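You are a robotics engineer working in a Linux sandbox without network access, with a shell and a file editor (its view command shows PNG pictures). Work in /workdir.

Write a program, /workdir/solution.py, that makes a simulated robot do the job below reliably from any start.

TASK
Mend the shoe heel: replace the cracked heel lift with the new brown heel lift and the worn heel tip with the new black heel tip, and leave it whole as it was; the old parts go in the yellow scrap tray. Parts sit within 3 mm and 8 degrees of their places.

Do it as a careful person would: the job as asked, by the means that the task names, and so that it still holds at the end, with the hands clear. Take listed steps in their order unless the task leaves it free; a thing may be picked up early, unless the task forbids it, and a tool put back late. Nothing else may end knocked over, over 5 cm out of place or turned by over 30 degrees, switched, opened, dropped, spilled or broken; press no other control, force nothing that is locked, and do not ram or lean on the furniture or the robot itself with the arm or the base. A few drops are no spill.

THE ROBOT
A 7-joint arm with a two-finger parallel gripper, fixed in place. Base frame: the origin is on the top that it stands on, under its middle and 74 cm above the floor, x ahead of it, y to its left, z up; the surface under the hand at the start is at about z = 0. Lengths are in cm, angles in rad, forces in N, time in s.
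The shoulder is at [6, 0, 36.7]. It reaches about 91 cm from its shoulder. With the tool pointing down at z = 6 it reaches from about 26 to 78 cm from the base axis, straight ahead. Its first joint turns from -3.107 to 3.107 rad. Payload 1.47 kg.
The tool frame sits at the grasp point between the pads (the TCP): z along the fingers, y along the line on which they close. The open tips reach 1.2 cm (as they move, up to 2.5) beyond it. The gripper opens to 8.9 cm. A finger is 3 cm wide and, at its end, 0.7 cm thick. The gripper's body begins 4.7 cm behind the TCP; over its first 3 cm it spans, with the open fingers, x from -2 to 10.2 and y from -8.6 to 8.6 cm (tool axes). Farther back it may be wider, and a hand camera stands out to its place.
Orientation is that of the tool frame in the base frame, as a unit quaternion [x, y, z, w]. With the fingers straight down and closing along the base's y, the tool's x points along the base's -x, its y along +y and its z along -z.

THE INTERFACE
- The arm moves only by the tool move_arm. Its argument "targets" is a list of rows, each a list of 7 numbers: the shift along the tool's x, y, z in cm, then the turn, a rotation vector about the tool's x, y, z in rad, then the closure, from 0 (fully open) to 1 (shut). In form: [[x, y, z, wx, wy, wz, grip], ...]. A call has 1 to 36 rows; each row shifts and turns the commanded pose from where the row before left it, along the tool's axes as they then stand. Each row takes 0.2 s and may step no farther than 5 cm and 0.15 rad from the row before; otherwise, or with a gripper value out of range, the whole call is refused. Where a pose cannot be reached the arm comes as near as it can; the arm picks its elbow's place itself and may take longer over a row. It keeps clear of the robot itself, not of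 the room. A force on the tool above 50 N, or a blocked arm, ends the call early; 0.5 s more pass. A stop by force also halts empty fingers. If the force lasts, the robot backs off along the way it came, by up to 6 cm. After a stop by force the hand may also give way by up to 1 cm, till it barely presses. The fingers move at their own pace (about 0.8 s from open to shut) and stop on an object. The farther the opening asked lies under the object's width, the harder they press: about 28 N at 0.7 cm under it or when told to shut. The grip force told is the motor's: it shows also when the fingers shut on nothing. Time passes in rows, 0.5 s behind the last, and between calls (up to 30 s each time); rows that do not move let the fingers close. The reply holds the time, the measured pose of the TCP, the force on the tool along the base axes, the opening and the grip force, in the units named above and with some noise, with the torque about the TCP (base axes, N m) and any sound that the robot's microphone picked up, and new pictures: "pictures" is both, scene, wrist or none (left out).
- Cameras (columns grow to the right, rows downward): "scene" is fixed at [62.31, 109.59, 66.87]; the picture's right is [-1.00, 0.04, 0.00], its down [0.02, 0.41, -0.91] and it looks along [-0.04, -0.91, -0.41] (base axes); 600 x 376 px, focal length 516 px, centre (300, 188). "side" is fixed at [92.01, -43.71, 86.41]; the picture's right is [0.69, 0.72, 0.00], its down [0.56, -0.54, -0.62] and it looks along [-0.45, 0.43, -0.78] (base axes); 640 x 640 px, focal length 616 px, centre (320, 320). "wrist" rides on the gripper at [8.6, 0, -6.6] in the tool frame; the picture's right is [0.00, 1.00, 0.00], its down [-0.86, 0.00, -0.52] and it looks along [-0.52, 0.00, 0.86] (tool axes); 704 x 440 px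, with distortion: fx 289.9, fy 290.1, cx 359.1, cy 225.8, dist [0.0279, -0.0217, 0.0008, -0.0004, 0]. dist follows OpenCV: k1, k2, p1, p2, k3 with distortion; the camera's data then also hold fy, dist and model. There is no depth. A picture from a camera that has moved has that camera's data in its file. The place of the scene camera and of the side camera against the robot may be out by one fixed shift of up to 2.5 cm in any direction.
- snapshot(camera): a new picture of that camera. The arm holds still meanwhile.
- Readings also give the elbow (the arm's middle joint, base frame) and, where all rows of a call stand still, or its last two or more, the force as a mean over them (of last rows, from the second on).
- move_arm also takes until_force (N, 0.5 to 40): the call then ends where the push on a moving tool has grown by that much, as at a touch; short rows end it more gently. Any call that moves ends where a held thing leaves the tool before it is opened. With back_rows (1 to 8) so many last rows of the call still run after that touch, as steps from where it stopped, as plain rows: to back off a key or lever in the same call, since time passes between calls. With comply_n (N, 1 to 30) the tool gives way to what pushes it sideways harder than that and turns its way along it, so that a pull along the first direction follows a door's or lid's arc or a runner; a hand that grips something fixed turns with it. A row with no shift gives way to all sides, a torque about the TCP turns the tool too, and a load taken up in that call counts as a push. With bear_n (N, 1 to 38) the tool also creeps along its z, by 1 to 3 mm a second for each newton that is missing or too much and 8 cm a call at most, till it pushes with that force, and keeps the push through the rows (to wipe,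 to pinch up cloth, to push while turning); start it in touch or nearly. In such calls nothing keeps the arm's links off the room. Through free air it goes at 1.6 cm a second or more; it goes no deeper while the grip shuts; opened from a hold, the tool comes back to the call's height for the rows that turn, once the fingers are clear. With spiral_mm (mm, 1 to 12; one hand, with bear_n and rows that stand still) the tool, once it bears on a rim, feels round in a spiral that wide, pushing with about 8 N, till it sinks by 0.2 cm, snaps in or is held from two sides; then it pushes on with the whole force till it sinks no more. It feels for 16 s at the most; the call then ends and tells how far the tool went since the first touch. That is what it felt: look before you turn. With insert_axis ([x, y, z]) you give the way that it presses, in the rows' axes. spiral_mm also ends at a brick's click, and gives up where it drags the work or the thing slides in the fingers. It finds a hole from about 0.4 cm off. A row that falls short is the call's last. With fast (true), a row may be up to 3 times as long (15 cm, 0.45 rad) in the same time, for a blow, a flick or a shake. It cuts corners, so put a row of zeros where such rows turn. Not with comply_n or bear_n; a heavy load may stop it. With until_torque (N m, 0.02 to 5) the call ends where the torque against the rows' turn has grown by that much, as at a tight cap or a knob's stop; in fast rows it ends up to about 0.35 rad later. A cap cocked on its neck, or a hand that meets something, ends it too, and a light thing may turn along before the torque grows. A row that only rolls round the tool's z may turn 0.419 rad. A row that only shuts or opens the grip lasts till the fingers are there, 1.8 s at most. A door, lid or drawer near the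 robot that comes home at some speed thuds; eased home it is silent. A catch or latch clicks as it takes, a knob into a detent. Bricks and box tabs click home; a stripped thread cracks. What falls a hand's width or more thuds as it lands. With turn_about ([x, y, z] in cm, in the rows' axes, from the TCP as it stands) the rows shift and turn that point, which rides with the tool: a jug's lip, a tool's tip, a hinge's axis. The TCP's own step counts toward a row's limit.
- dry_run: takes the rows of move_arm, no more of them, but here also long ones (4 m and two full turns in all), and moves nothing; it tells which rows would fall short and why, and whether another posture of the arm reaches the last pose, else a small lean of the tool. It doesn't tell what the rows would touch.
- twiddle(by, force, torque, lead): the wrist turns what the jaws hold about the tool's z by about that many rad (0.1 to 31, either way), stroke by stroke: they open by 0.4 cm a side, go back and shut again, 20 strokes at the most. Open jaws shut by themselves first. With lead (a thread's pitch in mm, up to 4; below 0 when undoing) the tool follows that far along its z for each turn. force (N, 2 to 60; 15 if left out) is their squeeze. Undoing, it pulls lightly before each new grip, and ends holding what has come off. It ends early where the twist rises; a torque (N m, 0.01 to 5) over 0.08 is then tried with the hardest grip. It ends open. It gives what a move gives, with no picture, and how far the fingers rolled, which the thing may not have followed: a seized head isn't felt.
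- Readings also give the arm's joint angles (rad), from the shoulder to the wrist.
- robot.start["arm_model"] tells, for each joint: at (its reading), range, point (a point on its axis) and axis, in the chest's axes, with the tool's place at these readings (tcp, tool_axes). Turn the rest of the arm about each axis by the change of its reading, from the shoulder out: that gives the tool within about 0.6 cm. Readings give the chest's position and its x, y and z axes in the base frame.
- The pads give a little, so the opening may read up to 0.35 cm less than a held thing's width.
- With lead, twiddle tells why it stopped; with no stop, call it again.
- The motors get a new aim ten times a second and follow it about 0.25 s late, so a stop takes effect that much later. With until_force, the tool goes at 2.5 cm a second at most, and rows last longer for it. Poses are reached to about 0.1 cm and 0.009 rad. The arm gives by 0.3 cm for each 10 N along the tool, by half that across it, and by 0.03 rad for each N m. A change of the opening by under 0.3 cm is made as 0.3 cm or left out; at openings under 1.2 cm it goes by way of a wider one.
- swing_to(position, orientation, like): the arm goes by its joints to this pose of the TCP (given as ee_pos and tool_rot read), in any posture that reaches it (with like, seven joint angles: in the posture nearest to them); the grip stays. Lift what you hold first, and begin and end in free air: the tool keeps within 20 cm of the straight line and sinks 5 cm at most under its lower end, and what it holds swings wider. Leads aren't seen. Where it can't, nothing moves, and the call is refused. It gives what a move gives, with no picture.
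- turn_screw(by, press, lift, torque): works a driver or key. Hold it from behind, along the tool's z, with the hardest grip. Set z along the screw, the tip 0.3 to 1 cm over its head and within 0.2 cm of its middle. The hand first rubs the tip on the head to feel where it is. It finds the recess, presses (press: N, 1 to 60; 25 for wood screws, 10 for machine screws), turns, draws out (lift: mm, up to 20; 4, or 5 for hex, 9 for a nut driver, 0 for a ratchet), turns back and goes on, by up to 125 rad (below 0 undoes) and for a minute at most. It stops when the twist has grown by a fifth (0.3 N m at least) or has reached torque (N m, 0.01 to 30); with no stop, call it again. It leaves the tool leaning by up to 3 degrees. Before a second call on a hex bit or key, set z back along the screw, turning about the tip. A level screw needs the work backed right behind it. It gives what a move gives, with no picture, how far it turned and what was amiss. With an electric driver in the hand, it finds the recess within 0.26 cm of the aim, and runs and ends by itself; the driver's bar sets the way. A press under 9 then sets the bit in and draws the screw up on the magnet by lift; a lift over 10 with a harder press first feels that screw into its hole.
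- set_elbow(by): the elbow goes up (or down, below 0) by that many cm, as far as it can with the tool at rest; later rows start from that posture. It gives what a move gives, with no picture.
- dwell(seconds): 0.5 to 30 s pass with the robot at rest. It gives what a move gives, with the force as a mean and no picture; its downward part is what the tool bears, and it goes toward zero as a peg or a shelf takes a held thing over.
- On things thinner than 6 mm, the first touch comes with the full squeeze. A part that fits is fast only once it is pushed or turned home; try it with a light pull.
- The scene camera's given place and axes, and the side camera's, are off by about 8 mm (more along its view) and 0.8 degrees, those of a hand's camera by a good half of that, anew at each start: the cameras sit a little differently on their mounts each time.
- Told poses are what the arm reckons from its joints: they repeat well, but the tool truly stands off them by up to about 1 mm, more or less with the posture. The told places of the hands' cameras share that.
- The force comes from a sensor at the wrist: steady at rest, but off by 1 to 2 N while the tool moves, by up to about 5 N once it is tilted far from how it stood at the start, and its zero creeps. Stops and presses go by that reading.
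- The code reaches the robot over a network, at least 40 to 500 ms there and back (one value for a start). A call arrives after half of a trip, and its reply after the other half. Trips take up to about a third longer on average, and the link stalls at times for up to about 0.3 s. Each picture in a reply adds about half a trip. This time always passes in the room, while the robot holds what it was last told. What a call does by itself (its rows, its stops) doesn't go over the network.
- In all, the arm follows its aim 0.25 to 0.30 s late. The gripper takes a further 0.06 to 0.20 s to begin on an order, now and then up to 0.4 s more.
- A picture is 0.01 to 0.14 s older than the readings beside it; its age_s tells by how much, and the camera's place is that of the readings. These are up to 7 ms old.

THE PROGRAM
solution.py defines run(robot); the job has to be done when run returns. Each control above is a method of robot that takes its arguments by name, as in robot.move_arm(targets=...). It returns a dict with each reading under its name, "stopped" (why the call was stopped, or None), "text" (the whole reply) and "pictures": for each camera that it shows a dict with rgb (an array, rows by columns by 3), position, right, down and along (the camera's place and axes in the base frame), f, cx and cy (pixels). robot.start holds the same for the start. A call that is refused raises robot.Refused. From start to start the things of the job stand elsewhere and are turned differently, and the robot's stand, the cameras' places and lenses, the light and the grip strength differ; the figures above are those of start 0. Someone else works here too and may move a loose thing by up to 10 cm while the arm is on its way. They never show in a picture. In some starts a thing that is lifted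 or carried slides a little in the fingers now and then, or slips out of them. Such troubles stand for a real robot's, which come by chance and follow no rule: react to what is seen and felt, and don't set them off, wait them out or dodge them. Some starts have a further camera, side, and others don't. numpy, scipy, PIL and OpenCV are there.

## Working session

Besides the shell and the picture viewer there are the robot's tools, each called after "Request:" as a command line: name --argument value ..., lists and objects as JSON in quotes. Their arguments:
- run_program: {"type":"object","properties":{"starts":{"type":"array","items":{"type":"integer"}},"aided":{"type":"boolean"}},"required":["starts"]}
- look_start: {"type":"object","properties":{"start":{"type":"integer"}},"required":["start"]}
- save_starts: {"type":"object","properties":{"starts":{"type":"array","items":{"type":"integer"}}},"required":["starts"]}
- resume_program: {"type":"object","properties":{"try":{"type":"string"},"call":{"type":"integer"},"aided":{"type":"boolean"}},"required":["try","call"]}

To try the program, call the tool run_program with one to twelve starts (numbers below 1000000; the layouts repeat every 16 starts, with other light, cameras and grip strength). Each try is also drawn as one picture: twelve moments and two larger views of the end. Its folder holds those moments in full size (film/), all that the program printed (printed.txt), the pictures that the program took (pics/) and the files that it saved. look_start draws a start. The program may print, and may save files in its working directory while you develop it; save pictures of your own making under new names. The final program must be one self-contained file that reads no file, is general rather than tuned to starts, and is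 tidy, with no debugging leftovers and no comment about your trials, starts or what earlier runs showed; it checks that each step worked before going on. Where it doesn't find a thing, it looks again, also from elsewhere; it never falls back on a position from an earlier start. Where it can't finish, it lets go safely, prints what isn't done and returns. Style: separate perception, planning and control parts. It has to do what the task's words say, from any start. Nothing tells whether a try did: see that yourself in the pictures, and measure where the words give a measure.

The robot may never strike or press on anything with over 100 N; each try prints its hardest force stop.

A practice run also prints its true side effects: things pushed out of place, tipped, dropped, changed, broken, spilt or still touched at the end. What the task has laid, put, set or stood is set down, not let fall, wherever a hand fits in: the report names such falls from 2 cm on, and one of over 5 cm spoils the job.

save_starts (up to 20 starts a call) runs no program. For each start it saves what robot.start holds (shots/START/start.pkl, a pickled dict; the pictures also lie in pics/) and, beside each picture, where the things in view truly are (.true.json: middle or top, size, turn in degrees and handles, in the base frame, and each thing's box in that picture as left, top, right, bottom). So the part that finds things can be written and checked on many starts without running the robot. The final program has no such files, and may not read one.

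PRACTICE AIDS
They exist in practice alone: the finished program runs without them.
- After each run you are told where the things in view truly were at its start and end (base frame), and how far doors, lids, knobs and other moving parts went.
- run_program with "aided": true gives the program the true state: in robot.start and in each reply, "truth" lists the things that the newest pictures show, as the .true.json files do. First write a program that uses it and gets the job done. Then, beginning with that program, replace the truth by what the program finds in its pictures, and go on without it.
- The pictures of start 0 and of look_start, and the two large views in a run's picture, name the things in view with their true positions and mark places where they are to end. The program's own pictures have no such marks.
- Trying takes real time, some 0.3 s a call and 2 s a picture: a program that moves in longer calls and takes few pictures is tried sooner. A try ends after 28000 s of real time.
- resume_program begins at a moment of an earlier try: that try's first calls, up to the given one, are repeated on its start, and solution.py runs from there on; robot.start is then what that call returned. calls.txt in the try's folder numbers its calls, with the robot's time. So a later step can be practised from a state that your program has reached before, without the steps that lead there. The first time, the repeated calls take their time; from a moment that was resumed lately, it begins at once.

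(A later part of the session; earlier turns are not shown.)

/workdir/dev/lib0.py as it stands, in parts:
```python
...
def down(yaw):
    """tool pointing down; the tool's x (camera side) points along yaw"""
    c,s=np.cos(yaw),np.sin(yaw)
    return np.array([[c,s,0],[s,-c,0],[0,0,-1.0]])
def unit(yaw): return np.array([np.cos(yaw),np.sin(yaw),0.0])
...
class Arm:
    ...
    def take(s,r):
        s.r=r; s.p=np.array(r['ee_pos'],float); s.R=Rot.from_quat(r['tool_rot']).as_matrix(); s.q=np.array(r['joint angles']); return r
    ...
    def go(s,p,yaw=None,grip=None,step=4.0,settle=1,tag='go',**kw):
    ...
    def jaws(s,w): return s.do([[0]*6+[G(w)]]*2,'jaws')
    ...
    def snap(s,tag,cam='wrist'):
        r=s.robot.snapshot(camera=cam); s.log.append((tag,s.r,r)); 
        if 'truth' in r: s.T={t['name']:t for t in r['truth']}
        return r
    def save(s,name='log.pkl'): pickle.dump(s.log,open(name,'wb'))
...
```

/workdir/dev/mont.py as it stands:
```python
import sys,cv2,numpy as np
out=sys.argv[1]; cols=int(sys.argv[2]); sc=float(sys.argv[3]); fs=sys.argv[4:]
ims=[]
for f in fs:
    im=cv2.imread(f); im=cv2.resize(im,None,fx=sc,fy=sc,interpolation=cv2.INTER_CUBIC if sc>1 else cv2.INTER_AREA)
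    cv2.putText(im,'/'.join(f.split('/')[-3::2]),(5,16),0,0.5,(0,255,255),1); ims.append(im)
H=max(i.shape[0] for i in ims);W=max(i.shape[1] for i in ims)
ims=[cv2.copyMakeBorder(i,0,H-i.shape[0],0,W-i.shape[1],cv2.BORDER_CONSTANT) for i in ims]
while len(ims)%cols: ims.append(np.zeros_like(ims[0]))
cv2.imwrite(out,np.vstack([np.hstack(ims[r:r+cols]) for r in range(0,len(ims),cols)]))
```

```bash
cd /workdir; d=$(ls -d runs/* | tail -1); cat $d/printed.txt | grep -v "^go" | cut -c1-220 | head -52; python3 dev/mont.py view/a.png 3 0.95 $(ls $d/pics/*_wrist.png | tail -n +2)
```

```text
jaws t 9.5 p [57.7  -5.36 14.77]  F [-0.2, 0.3, 0.1] M [-0.01, -0.05, 0.01] open 4.65 27.7 stop None []
pull t 10.6 p [57.7  -5.36 14.77] err [ 0.01  0.   -0.26] rot [ 0.004  0.    -0.003] F [1.8, 0.1, -4.9] M [-0.06, -0.09, 0.01] open 4.65 27.1 stop None []
pull t 11.6 p [57.68 -5.37 15.29] err [-0.01 -0.01  0.01] rot [ 0.005  0.002 -0.003] F [-0.2, 0.1, 0.0] M [-0.01, -0.01, 0.0] open 4.65 27.1 stop None ['heard: pop']
pull t 12.7 p [57.71 -5.36 15.5 ] err [ 0.02  0.   -0.03] rot [ 0.005  0.002 -0.003] F [-0.4, 0.0, 0.0] M [-0.01, -0.06, 0.0] open 4.65 27.2 stop None []
pull t 13.7 p [57.69 -5.37 15.74] err [-0.   -0.01 -0.04] rot [ 0.005  0.002 -0.003] F [-0.3, 0.2, -0.3] M [-0.03, -0.04, 0.0] open 4.65 27.3 stop None []
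pull t 14.7 p [57.68 -5.37 16.07] err [-0.01 -0.01  0.04] rot [ 0.005  0.002 -0.003] F [-0.3, 0.0, -0.2] M [0.01, -0.05, 0.0] open 4.65 27.4 stop None []
pull t 15.7 p [57.67 -5.38 16.25] err [-0.02 -0.02 -0.03] rot [ 0.005  0.002 -0.003] F [-0.2, -0.1, -0.5] M [0.01, -0.03, -0.01] open 4.65 27.5 stop None []
   truth worn heel tip [57.2, -4.9, 17.0] 135.0 0
   truth cream heel lift [57.2, -4.9, 11.9] 135.0 0
   truth cracked heel lift [57.2, -4.9, 11.0] 135.0 0
   truth beige heel lift [57.2, -4.9, 10.1] 135.0 0
touch t 24.6 p [38.73 -5.85  2.83] err [ 0.06 -0.02  0.63] rot [-0.003 -0.001 -0.003] F [-0.3, 0.3, 0.5] M [0.0, -0.05, -0.01] open 4.65 27.3 stop stopped in row 8: the force on the tool changed by as much as was asked; 
jaws t 25.9 p [38.74 -5.84  2.82]  F [-0.1, 0.3, 0.1] M [0.0, -0.05, 0.0] open 6.23 0.0 stop None []
jaws t 33.8 p [57.67 -5.36 13.9 ]  F [-0.3, -0.1, 0.4] M [-0.01, -0.03, 0.01] open 4.84 24.0 stop None []
pull t 34.9 p [57.66 -5.37 14.16] err [-0.03 -0.01  0.03] rot [-0.003 -0.001 -0.003] F [-0.2, -0.2, 0.0] M [0.04, -0.03, 0.0] open 4.84 24.1 stop None []
pull t 35.9 p [57.65 -5.38 14.36] err [-0.04 -0.02 -0.02] rot [-0.003 -0.001 -0.003] F [-0.4, 0.2, -0.3] M [-0.04, -0.06, 0.0] open 4.84 23.8 stop None []
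pull t 37.0 p [57.74 -5.38 14.68] err [ 0.05 -0.02  0.05] rot [-0.003 -0.001 -0.003] F [-0.3, 0.4, -0.3] M [-0.07, -0.05, 0.0] open 4.84 24.1 stop None []
pull t 38.0 p [57.77 -5.39 14.86] err [ 0.08 -0.03 -0.02] rot [-0.003 -0.001 -0.003] F [-0.4, 0.3, 0.1] M [-0.03, -0.04, 0.0] open 4.84 24.3 stop None []
pull t 39.0 p [57.73 -5.39 15.16] err [ 0.04 -0.03  0.03] rot [-0.003 -0.001 -0.003] F [-0.2, 0.0, -0.4] M [0.0, -0.02, -0.01] open 4.84 24.7 stop None []
pull t 40.0 p [57.72 -5.37 15.38] err [ 0.03 -0.01 -0.  ] rot [-0.003 -0.001 -0.003] F [-0.2, 0.0, -0.3] M [0.0, -0.03, 0.0] open 4.84 24.4 stop None []
   truth worn heel tip [38.0, -5.6, 0.9] 135.0 0
   truth cream heel lift [57.2, -4.9, 17.0] 135.0 0
   truth cracked heel lift [57.2, -4.9, 11.0] 135.0 0
   truth beige heel lift [57.2, -4.9, 10.1] 135.0 0
touch t 49.7 p [47.03 12.98  2.48] err [ 0.03 -0.02  0.68] rot [-0.003 -0.001 -0.003] F [-0.1, 0.1, 0.5] M [0.01, -0.05, 0.0] open 4.84 25.0 stop stopped in row 8: the force on the tool changed by as much as was asked; t
jaws t 51.3 p [47.04 12.98  2.48]  F [-0.2, -0.1, 0.2] M [0.02, -0.04, 0.01] open 6.2 0.0 stop None []
jaws t 59.4 p [57.69 -5.37 13.01]  F [-0.1, -0.1, 0.5] M [0.04, -0.03, 0.0] open 4.99 27.0 stop None []
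pull t 60.5 p [57.69 -5.38 13.29] err [-0.   -0.02  0.06] rot [-0.003 -0.001 -0.003] F [-0.4, 0.2, 0.0] M [-0.02, -0.07, 0.01] open 4.99 27.3 stop None []
pull t 61.6 p [57.72 -5.41 13.48] err [ 0.03 -0.05 -0.  ] rot [-0.003 -0.001 -0.003] F [-0.1, 0.0, -0.1] M [0.01, -0.01, 0.0] open 4.99 27.4 stop None []
pull t 62.6 p [57.69 -5.43 13.74] err [-0.   -0.07  0.01] rot [-0.003 -0.001 -0.003] F [-0.1, -0.5, -0.4] M [0.07, -0.01, 0.0] open 4.99 27.7 stop None []
pull t 63.6 p [57.67 -5.41 14.03] err [-0.02 -0.05  0.05] rot [-0.003 -0.001 -0.003] F [-0.2, 0.3, -0.4] M [-0.03, -0.04, 0.0] open 4.99 27.2 stop None []
pull t 64.6 p [57.64 -5.39 14.25] err [-0.05 -0.03  0.02] rot [-0.003 -0.001 -0.003] F [-0.4, 0.2, -0.4] M [-0.02, -0.07, 0.0] open 4.99 27.0 stop None []
pull t 65.6 p [57.67 -5.42 14.48] err [-0.02 -0.06 -0.  ] rot [-0.003 -0.001 -0.003] F [-0.5, 0.3, 0.0] M [-0.03, -0.08, 0.0] open 4.99 27.2 stop None []
   truth worn heel tip [38.0, -5.6, 0.9] 135.0 0
   truth cream heel lift [46.5, 13.4, 0.5] 135.0 0
   truth cracked heel lift [57.2, -4.9, 17.0] 135.0 0
   truth beige heel lift [57.2, -4.9, 10.1] 135.0 0
touch t 75.1 p [44.36 -0.14  2.9 ] err [0.03 0.03 0.7 ] rot [-0.003 -0.001 -0.003] F [-0.5, -0.1, 0.3] M [0.0, -0.08, 0.01] open 4.99 27.3 stop stopped in row 7: the force on the tool changed by as much as was asked; the
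jaws t 76.5 p [44.35 -0.14  2.89]  F [-1.1, -0.2, -0.1] M [-0.03, -0.1, 0.01] open 6.2 0.0 stop None []
```

View /workdir/view/a.png

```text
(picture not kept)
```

```bash
cd /workdir; cat > dev/crop.py <<'EOF'
import sys,cv2,numpy as np
# out cols scale x0 y0 x1 y1 files
out=sys.argv[1]; cols=int(sys.argv[2]); sc=float(sys.argv[3]); x0,y0,x1,y1=map(int,sys.argv[4:8]); fs=sys.argv[8:]
ims=[]
for f in fs:
    im=cv2.imread(f)[y0:y1,x0:x1]; im=cv2.resize(im,None,fx=sc,fy=sc,interpolation=cv2.INTER_CUBIC)
    cv2.putText(im,'/'.join(f.split('/')[-3::2]),(5,16),0,0.5,(0,255,255),1); ims.append(im)
while len(ims)%cols: ims.append(np.zeros_like(ims[0]))
cv2.imwrite(out,np.vstack([np.hstack(ims[r:r+cols]) for r in range(0,len(ims),cols)]))
EOF
python3 dev/crop.py view/a.png 3 3.2 275 190 445 360 runs/006_start0/pics/0{08,32,44,58,70,84}_wrist.png
```

```text
(no output)
```

View /workdir/view/a.png

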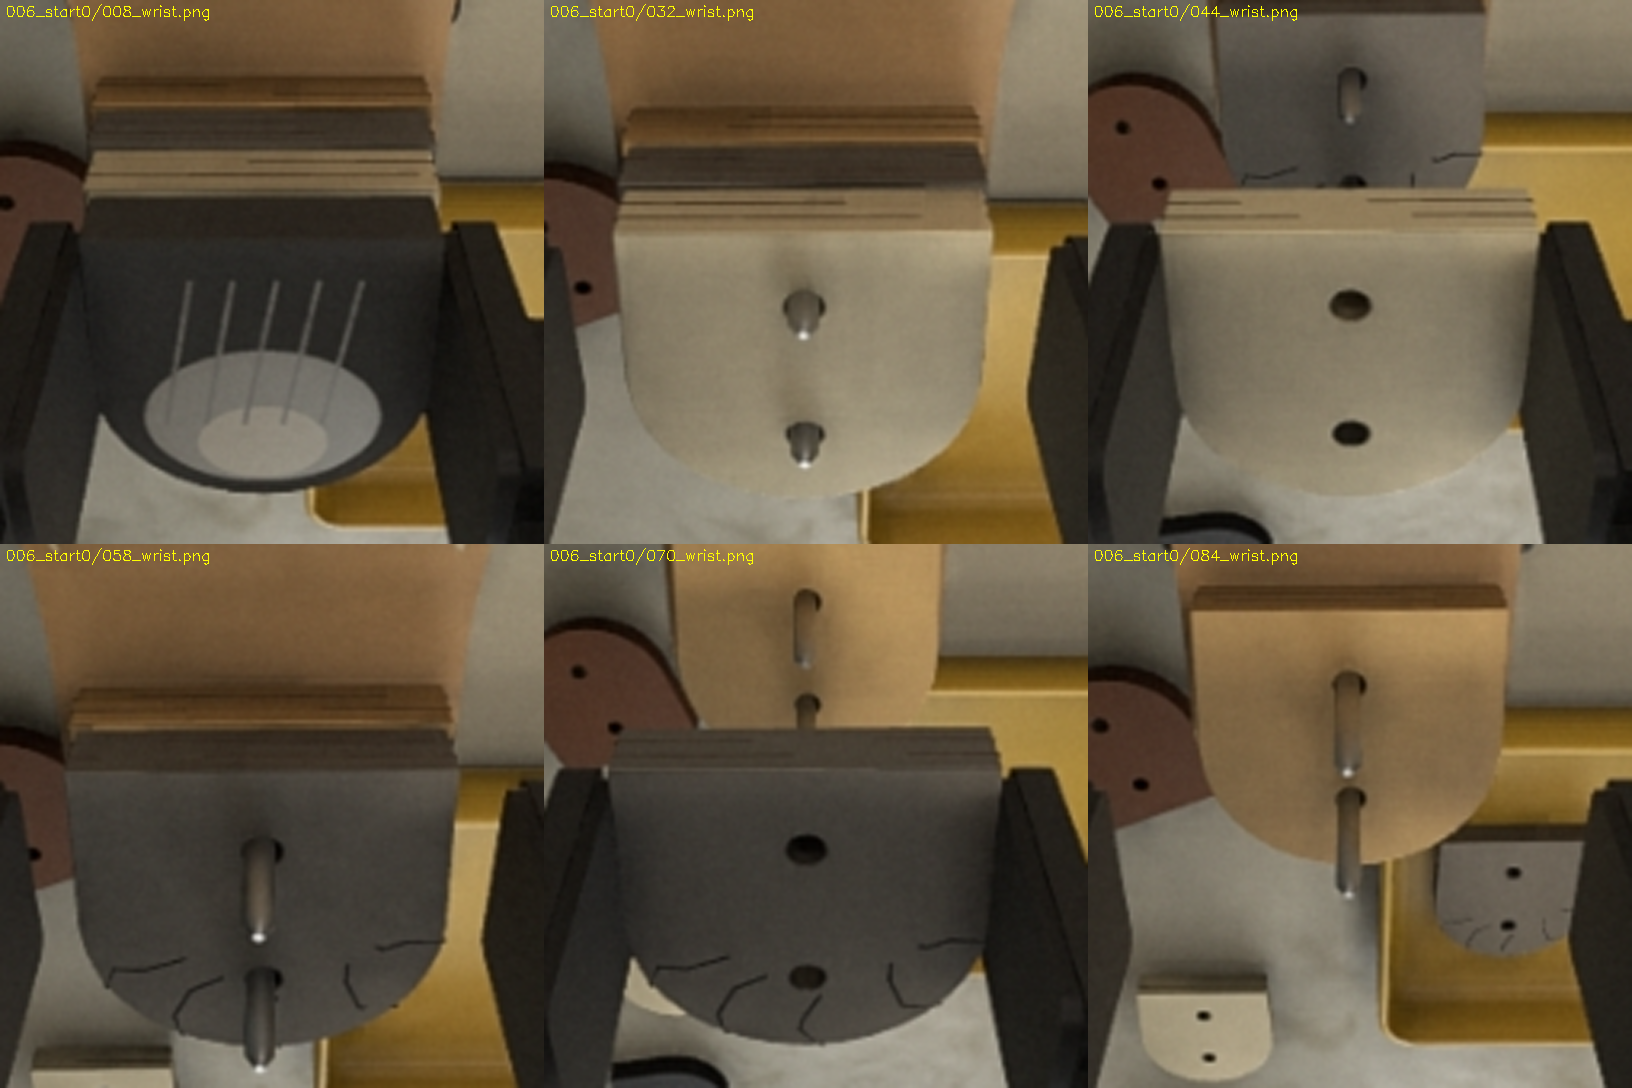

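```bash
cd /workdir; cat > dev/ex5.py <<'EOF'
def run(robot):
    a=Arm(robot)
    c=robot.start['pictures']['side']
    a.go([55,-15,45],np.radians(-45))
    P=c['position']+42*c['along']+8*c['down']
    z=c['down']/np.linalg.norm(c['down'])
    for k,y in enumerate((c['right'],c['along'],-c['right'])):
        y=y-z*(y@z); y/=np.linalg.norm(y); R=np.c_[np.cross(y,z),y,z]
        try: a.take(robot.swing_to(position=list(map(float,P)),orientation=list(map(float,Rot.from_matrix(R).as_quat()))))
        except robot.Refused as e: print(e); continue
        a.cp=a.p.copy(); a.cR=a.R.copy()
        for w in (6.2,8.9) if k==0 else (6.2,):
            a.jaws(w); a.snap('g%d_%g'%(k,w),'side')
    h=np.array([57.2,-4.9,0]); u=unit(np.radians(135)); v=unit(np.radians(45))
    a.take(robot.swing_to(position=[57,-5,35],orientation=list(map(float,Rot.from_matrix(down(-np.pi/4)).as_quat())),like=[-0.1,0.15,0,1.85,0,1.14,0.7]))
    a.cp=a.p.copy(); a.cR=a.R.copy(); a.jaws(8.9)
    m=h-7*u
    for k,(p,yaw,z) in enumerate([(m+v*13,45,8),(m+v*20,45,6),(m+v*6,45,26),(m-u*6,-45,32),(m+u*6,135,32),(h+u*14,135,9)]):
        a.z(28); a.go([p[0],p[1],max(z,28)],np.radians(yaw)); a.z(z); a.snap('shoe%d'%k)
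    a.z(28)
    a.save()
EOF
cat dev/lib0.py dev/ex5.py > solution.py
```

```text
(no output)
```

Request:
run_program --starts '[0]' --aided true

```text
start 0: the program ran to its end; ended at 64 s after 39 calls; force stops 0; side effects: none; picture: runs/007_start0/film.png
truly, at the start (base frame, cm): beige heel lift middle [57.2, -4.9, 10.1], turned 135.0 degrees; brown heel lift middle [57.0, 5.2, 0.5], turned -22.0 degrees; cream heel lift middle [57.2, -4.9, 11.9], turned 135.0 degrees; black heel tip middle [40.9, 20.0, 0.5], turned -127.0 degrees; cracked heel lift middle [57.2, -4.9, 11.0], turned 135.0 degrees; worn heel tip middle [57.2, -4.9, 12.8], turned 135.0 degrees; heel scrap top [41.5, -3.0, 0.4], turned 135.0 degrees; leaflet middle [31.4, -36.1, 13.3], turned 122.0 degrees; yellow scrap tray middle [41.5, -3.0, 1.3], turned 135.0 degrees
truly, at the end (base frame, cm): beige heel lift middle [57.2, -4.9, 10.1], turned 135.0 degrees; brown heel lift middle [57.0, 5.2, 0.5], turned -22.0 degrees; cream heel lift middle [57.2, -4.9, 11.9], turned 135.0 degrees; black heel tip middle [40.9, 20.0, 0.5], turned -127.0 degrees; cracked heel lift middle [57.2, -4.9, 11.0], turned 135.0 degrees; worn heel tip middle [57.2, -4.9, 12.8], turned 135.0 degrees; heel scrap top [41.5, -3.0, 0.4], turned 135.0 degrees; yellow scrap tray middle [41.5, -3.0, 1.3], turned 135.0 degrees
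 [ 0.001  0.003 -0.006] F [-0.4, 0.1, 0.0] M [-0.01, -0.06, 0.0] open 8.87 0.1 stop None []
go t 35.2 p [71.37 -0.65 28.07] err [0.03 0.01 0.07] rot [ 0.002  0.001 -0.006] F [-0.5, 0.2, -0.1] M [-0.02, -0.07, -0.01] open 8.87 0.0 stop None []
go t 36.7 p [76.32  4.29 28.02] err [ 0.03 -0.    0.02] rot [ 0.     0.    -0.006] F [-0.2, 0.2, -0.1] M [-0.02, -0.04, 0.01] open 8.87 0.0 stop None []
go t 38.8 p [76.25  4.35  5.96] err [-0.04  0.06 -0.04] rot [ 0.001  0.003 -0.006] F [-0.2, 0.0, -0.2] M [0.0, -0.03, 0.0] open 8.87 0.1 stop None []
go t 40.9 p [76.31  4.26 28.12] err [ 0.02 -0.03  0.12] rot [ 0.001 -0.002 -0.006] F [0.3, 0.0, 0.0] M [0.0, 0.05, 0.0] open 8.87 0.0 stop None []
go t 42.7 p [66.35 -5.62 27.94] err [-0.04 -0.01 -0.06] rot [ 0.001  0.003 -0.006] F [-0.4, 0.0, -0.1] M [0.0, -0.07, 0.01] open 8.87 0.1 stop None []
go t 43.7 p [66.37 -5.6  25.96] err [-0.02  0.01 -0.04] rot [ 0.001  0.003 -0.006] F [-0.2, -0.1, 0.0] M [0.02, -0.03, 0.01] open 8.87 0.1 stop None []
go t 44.8 p [66.39 -5.59 28.  ] err [-0.    0.02  0.  ] rot [ 0.     0.    -0.006] F [-0.4, -0.2, 0.0] M [0.03, -0.06, 0.0] open 8.87 0.0 stop None []
go t 48.1 p [ 66.33 -14.07  31.92] err [-0.06  0.02 -0.08] rot [ 0.004  0.    -0.008] F [-0.4, -0.1, -0.2] M [0.02, -0.06, 0.01] open 8.87 0.0 stop None []
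go t 49.1 p [ 66.33 -14.07  31.92] err [-0.06  0.02 -0.08] rot [ 0.004  0.    -0.006] F [-0.4, -0.2, -0.2] M [0.03, -0.07, 0.02] open 8.87 0.1 stop None []
go t 50.4 p [ 66.29 -13.97  27.87] err [-0.1   0.12 -0.13] rot [ 0.004  0.    -0.006] F [0.0, -0.1, 0.3] M [0.02, 0.0, 0.0] open 8.87 0.1 stop None []
go t 55.8 p [57.9  -5.6  32.06] err [-0.01  0.01  0.06] rot [-0.001 -0.002 -0.005] F [-0.5, -0.1, -0.1] M [0.02, -0.06, 0.01] open 8.87 0.1 stop None []
go t 56.8 p [57.91 -5.6  32.06] err [0.   0.01 0.06] rot [-0.001 -0.002 -0.007] F [-0.4, -0.1, -0.1] M [0.02, -0.06, 0.01] open 8.87 0.1 stop None []
go t 58.0 p [57.83 -5.52 28.06] err [-0.08  0.09  0.06] rot [-0.001 -0.002 -0.006] F [-0.4, -0.2, 0.0] M [0.04, -0.06, 0.01] open 8.87 0.1 stop None []
go t 59.7 p [47.24  5.06 28.11] err [-0.06  0.06  0.11] rot [-0.001 -0.002 -0.   ] F [-0.3, -0.1, 0.0] M [0.02, -0.05, 0.01] open 8.87 0.1 stop None []
go t 61.5 p [47.2   5.18  9.1 ] err [-0.1   0.18  0.1 ] rot [ 0.  0. -0.] F [-0.3, 0.0, 0.0] M [0.0, -0.04, 0.0] open 8.87 0.1 stop None []
go t 63.5 p [47.21  5.12 28.12] err [-0.08  0.03  0.12] rot [ 0.  0. -0.] F [-0.6, 0.1, -0.1] M [-0.01, -0.08, 0.0] open 8.87 0.1 stop None []
```

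```bash
cd /workdir; d=$(ls -d runs/* | tail -1); python3 dev/mont.py view/a.png 2 1.4 $(ls $d/pics/*_side.png | tail -n +2); python3 dev/mont.py view/b.png 2 1.2 $(ls $d/pics/*_wrist.png | tail -n +2)
```

```text
(no output)
```

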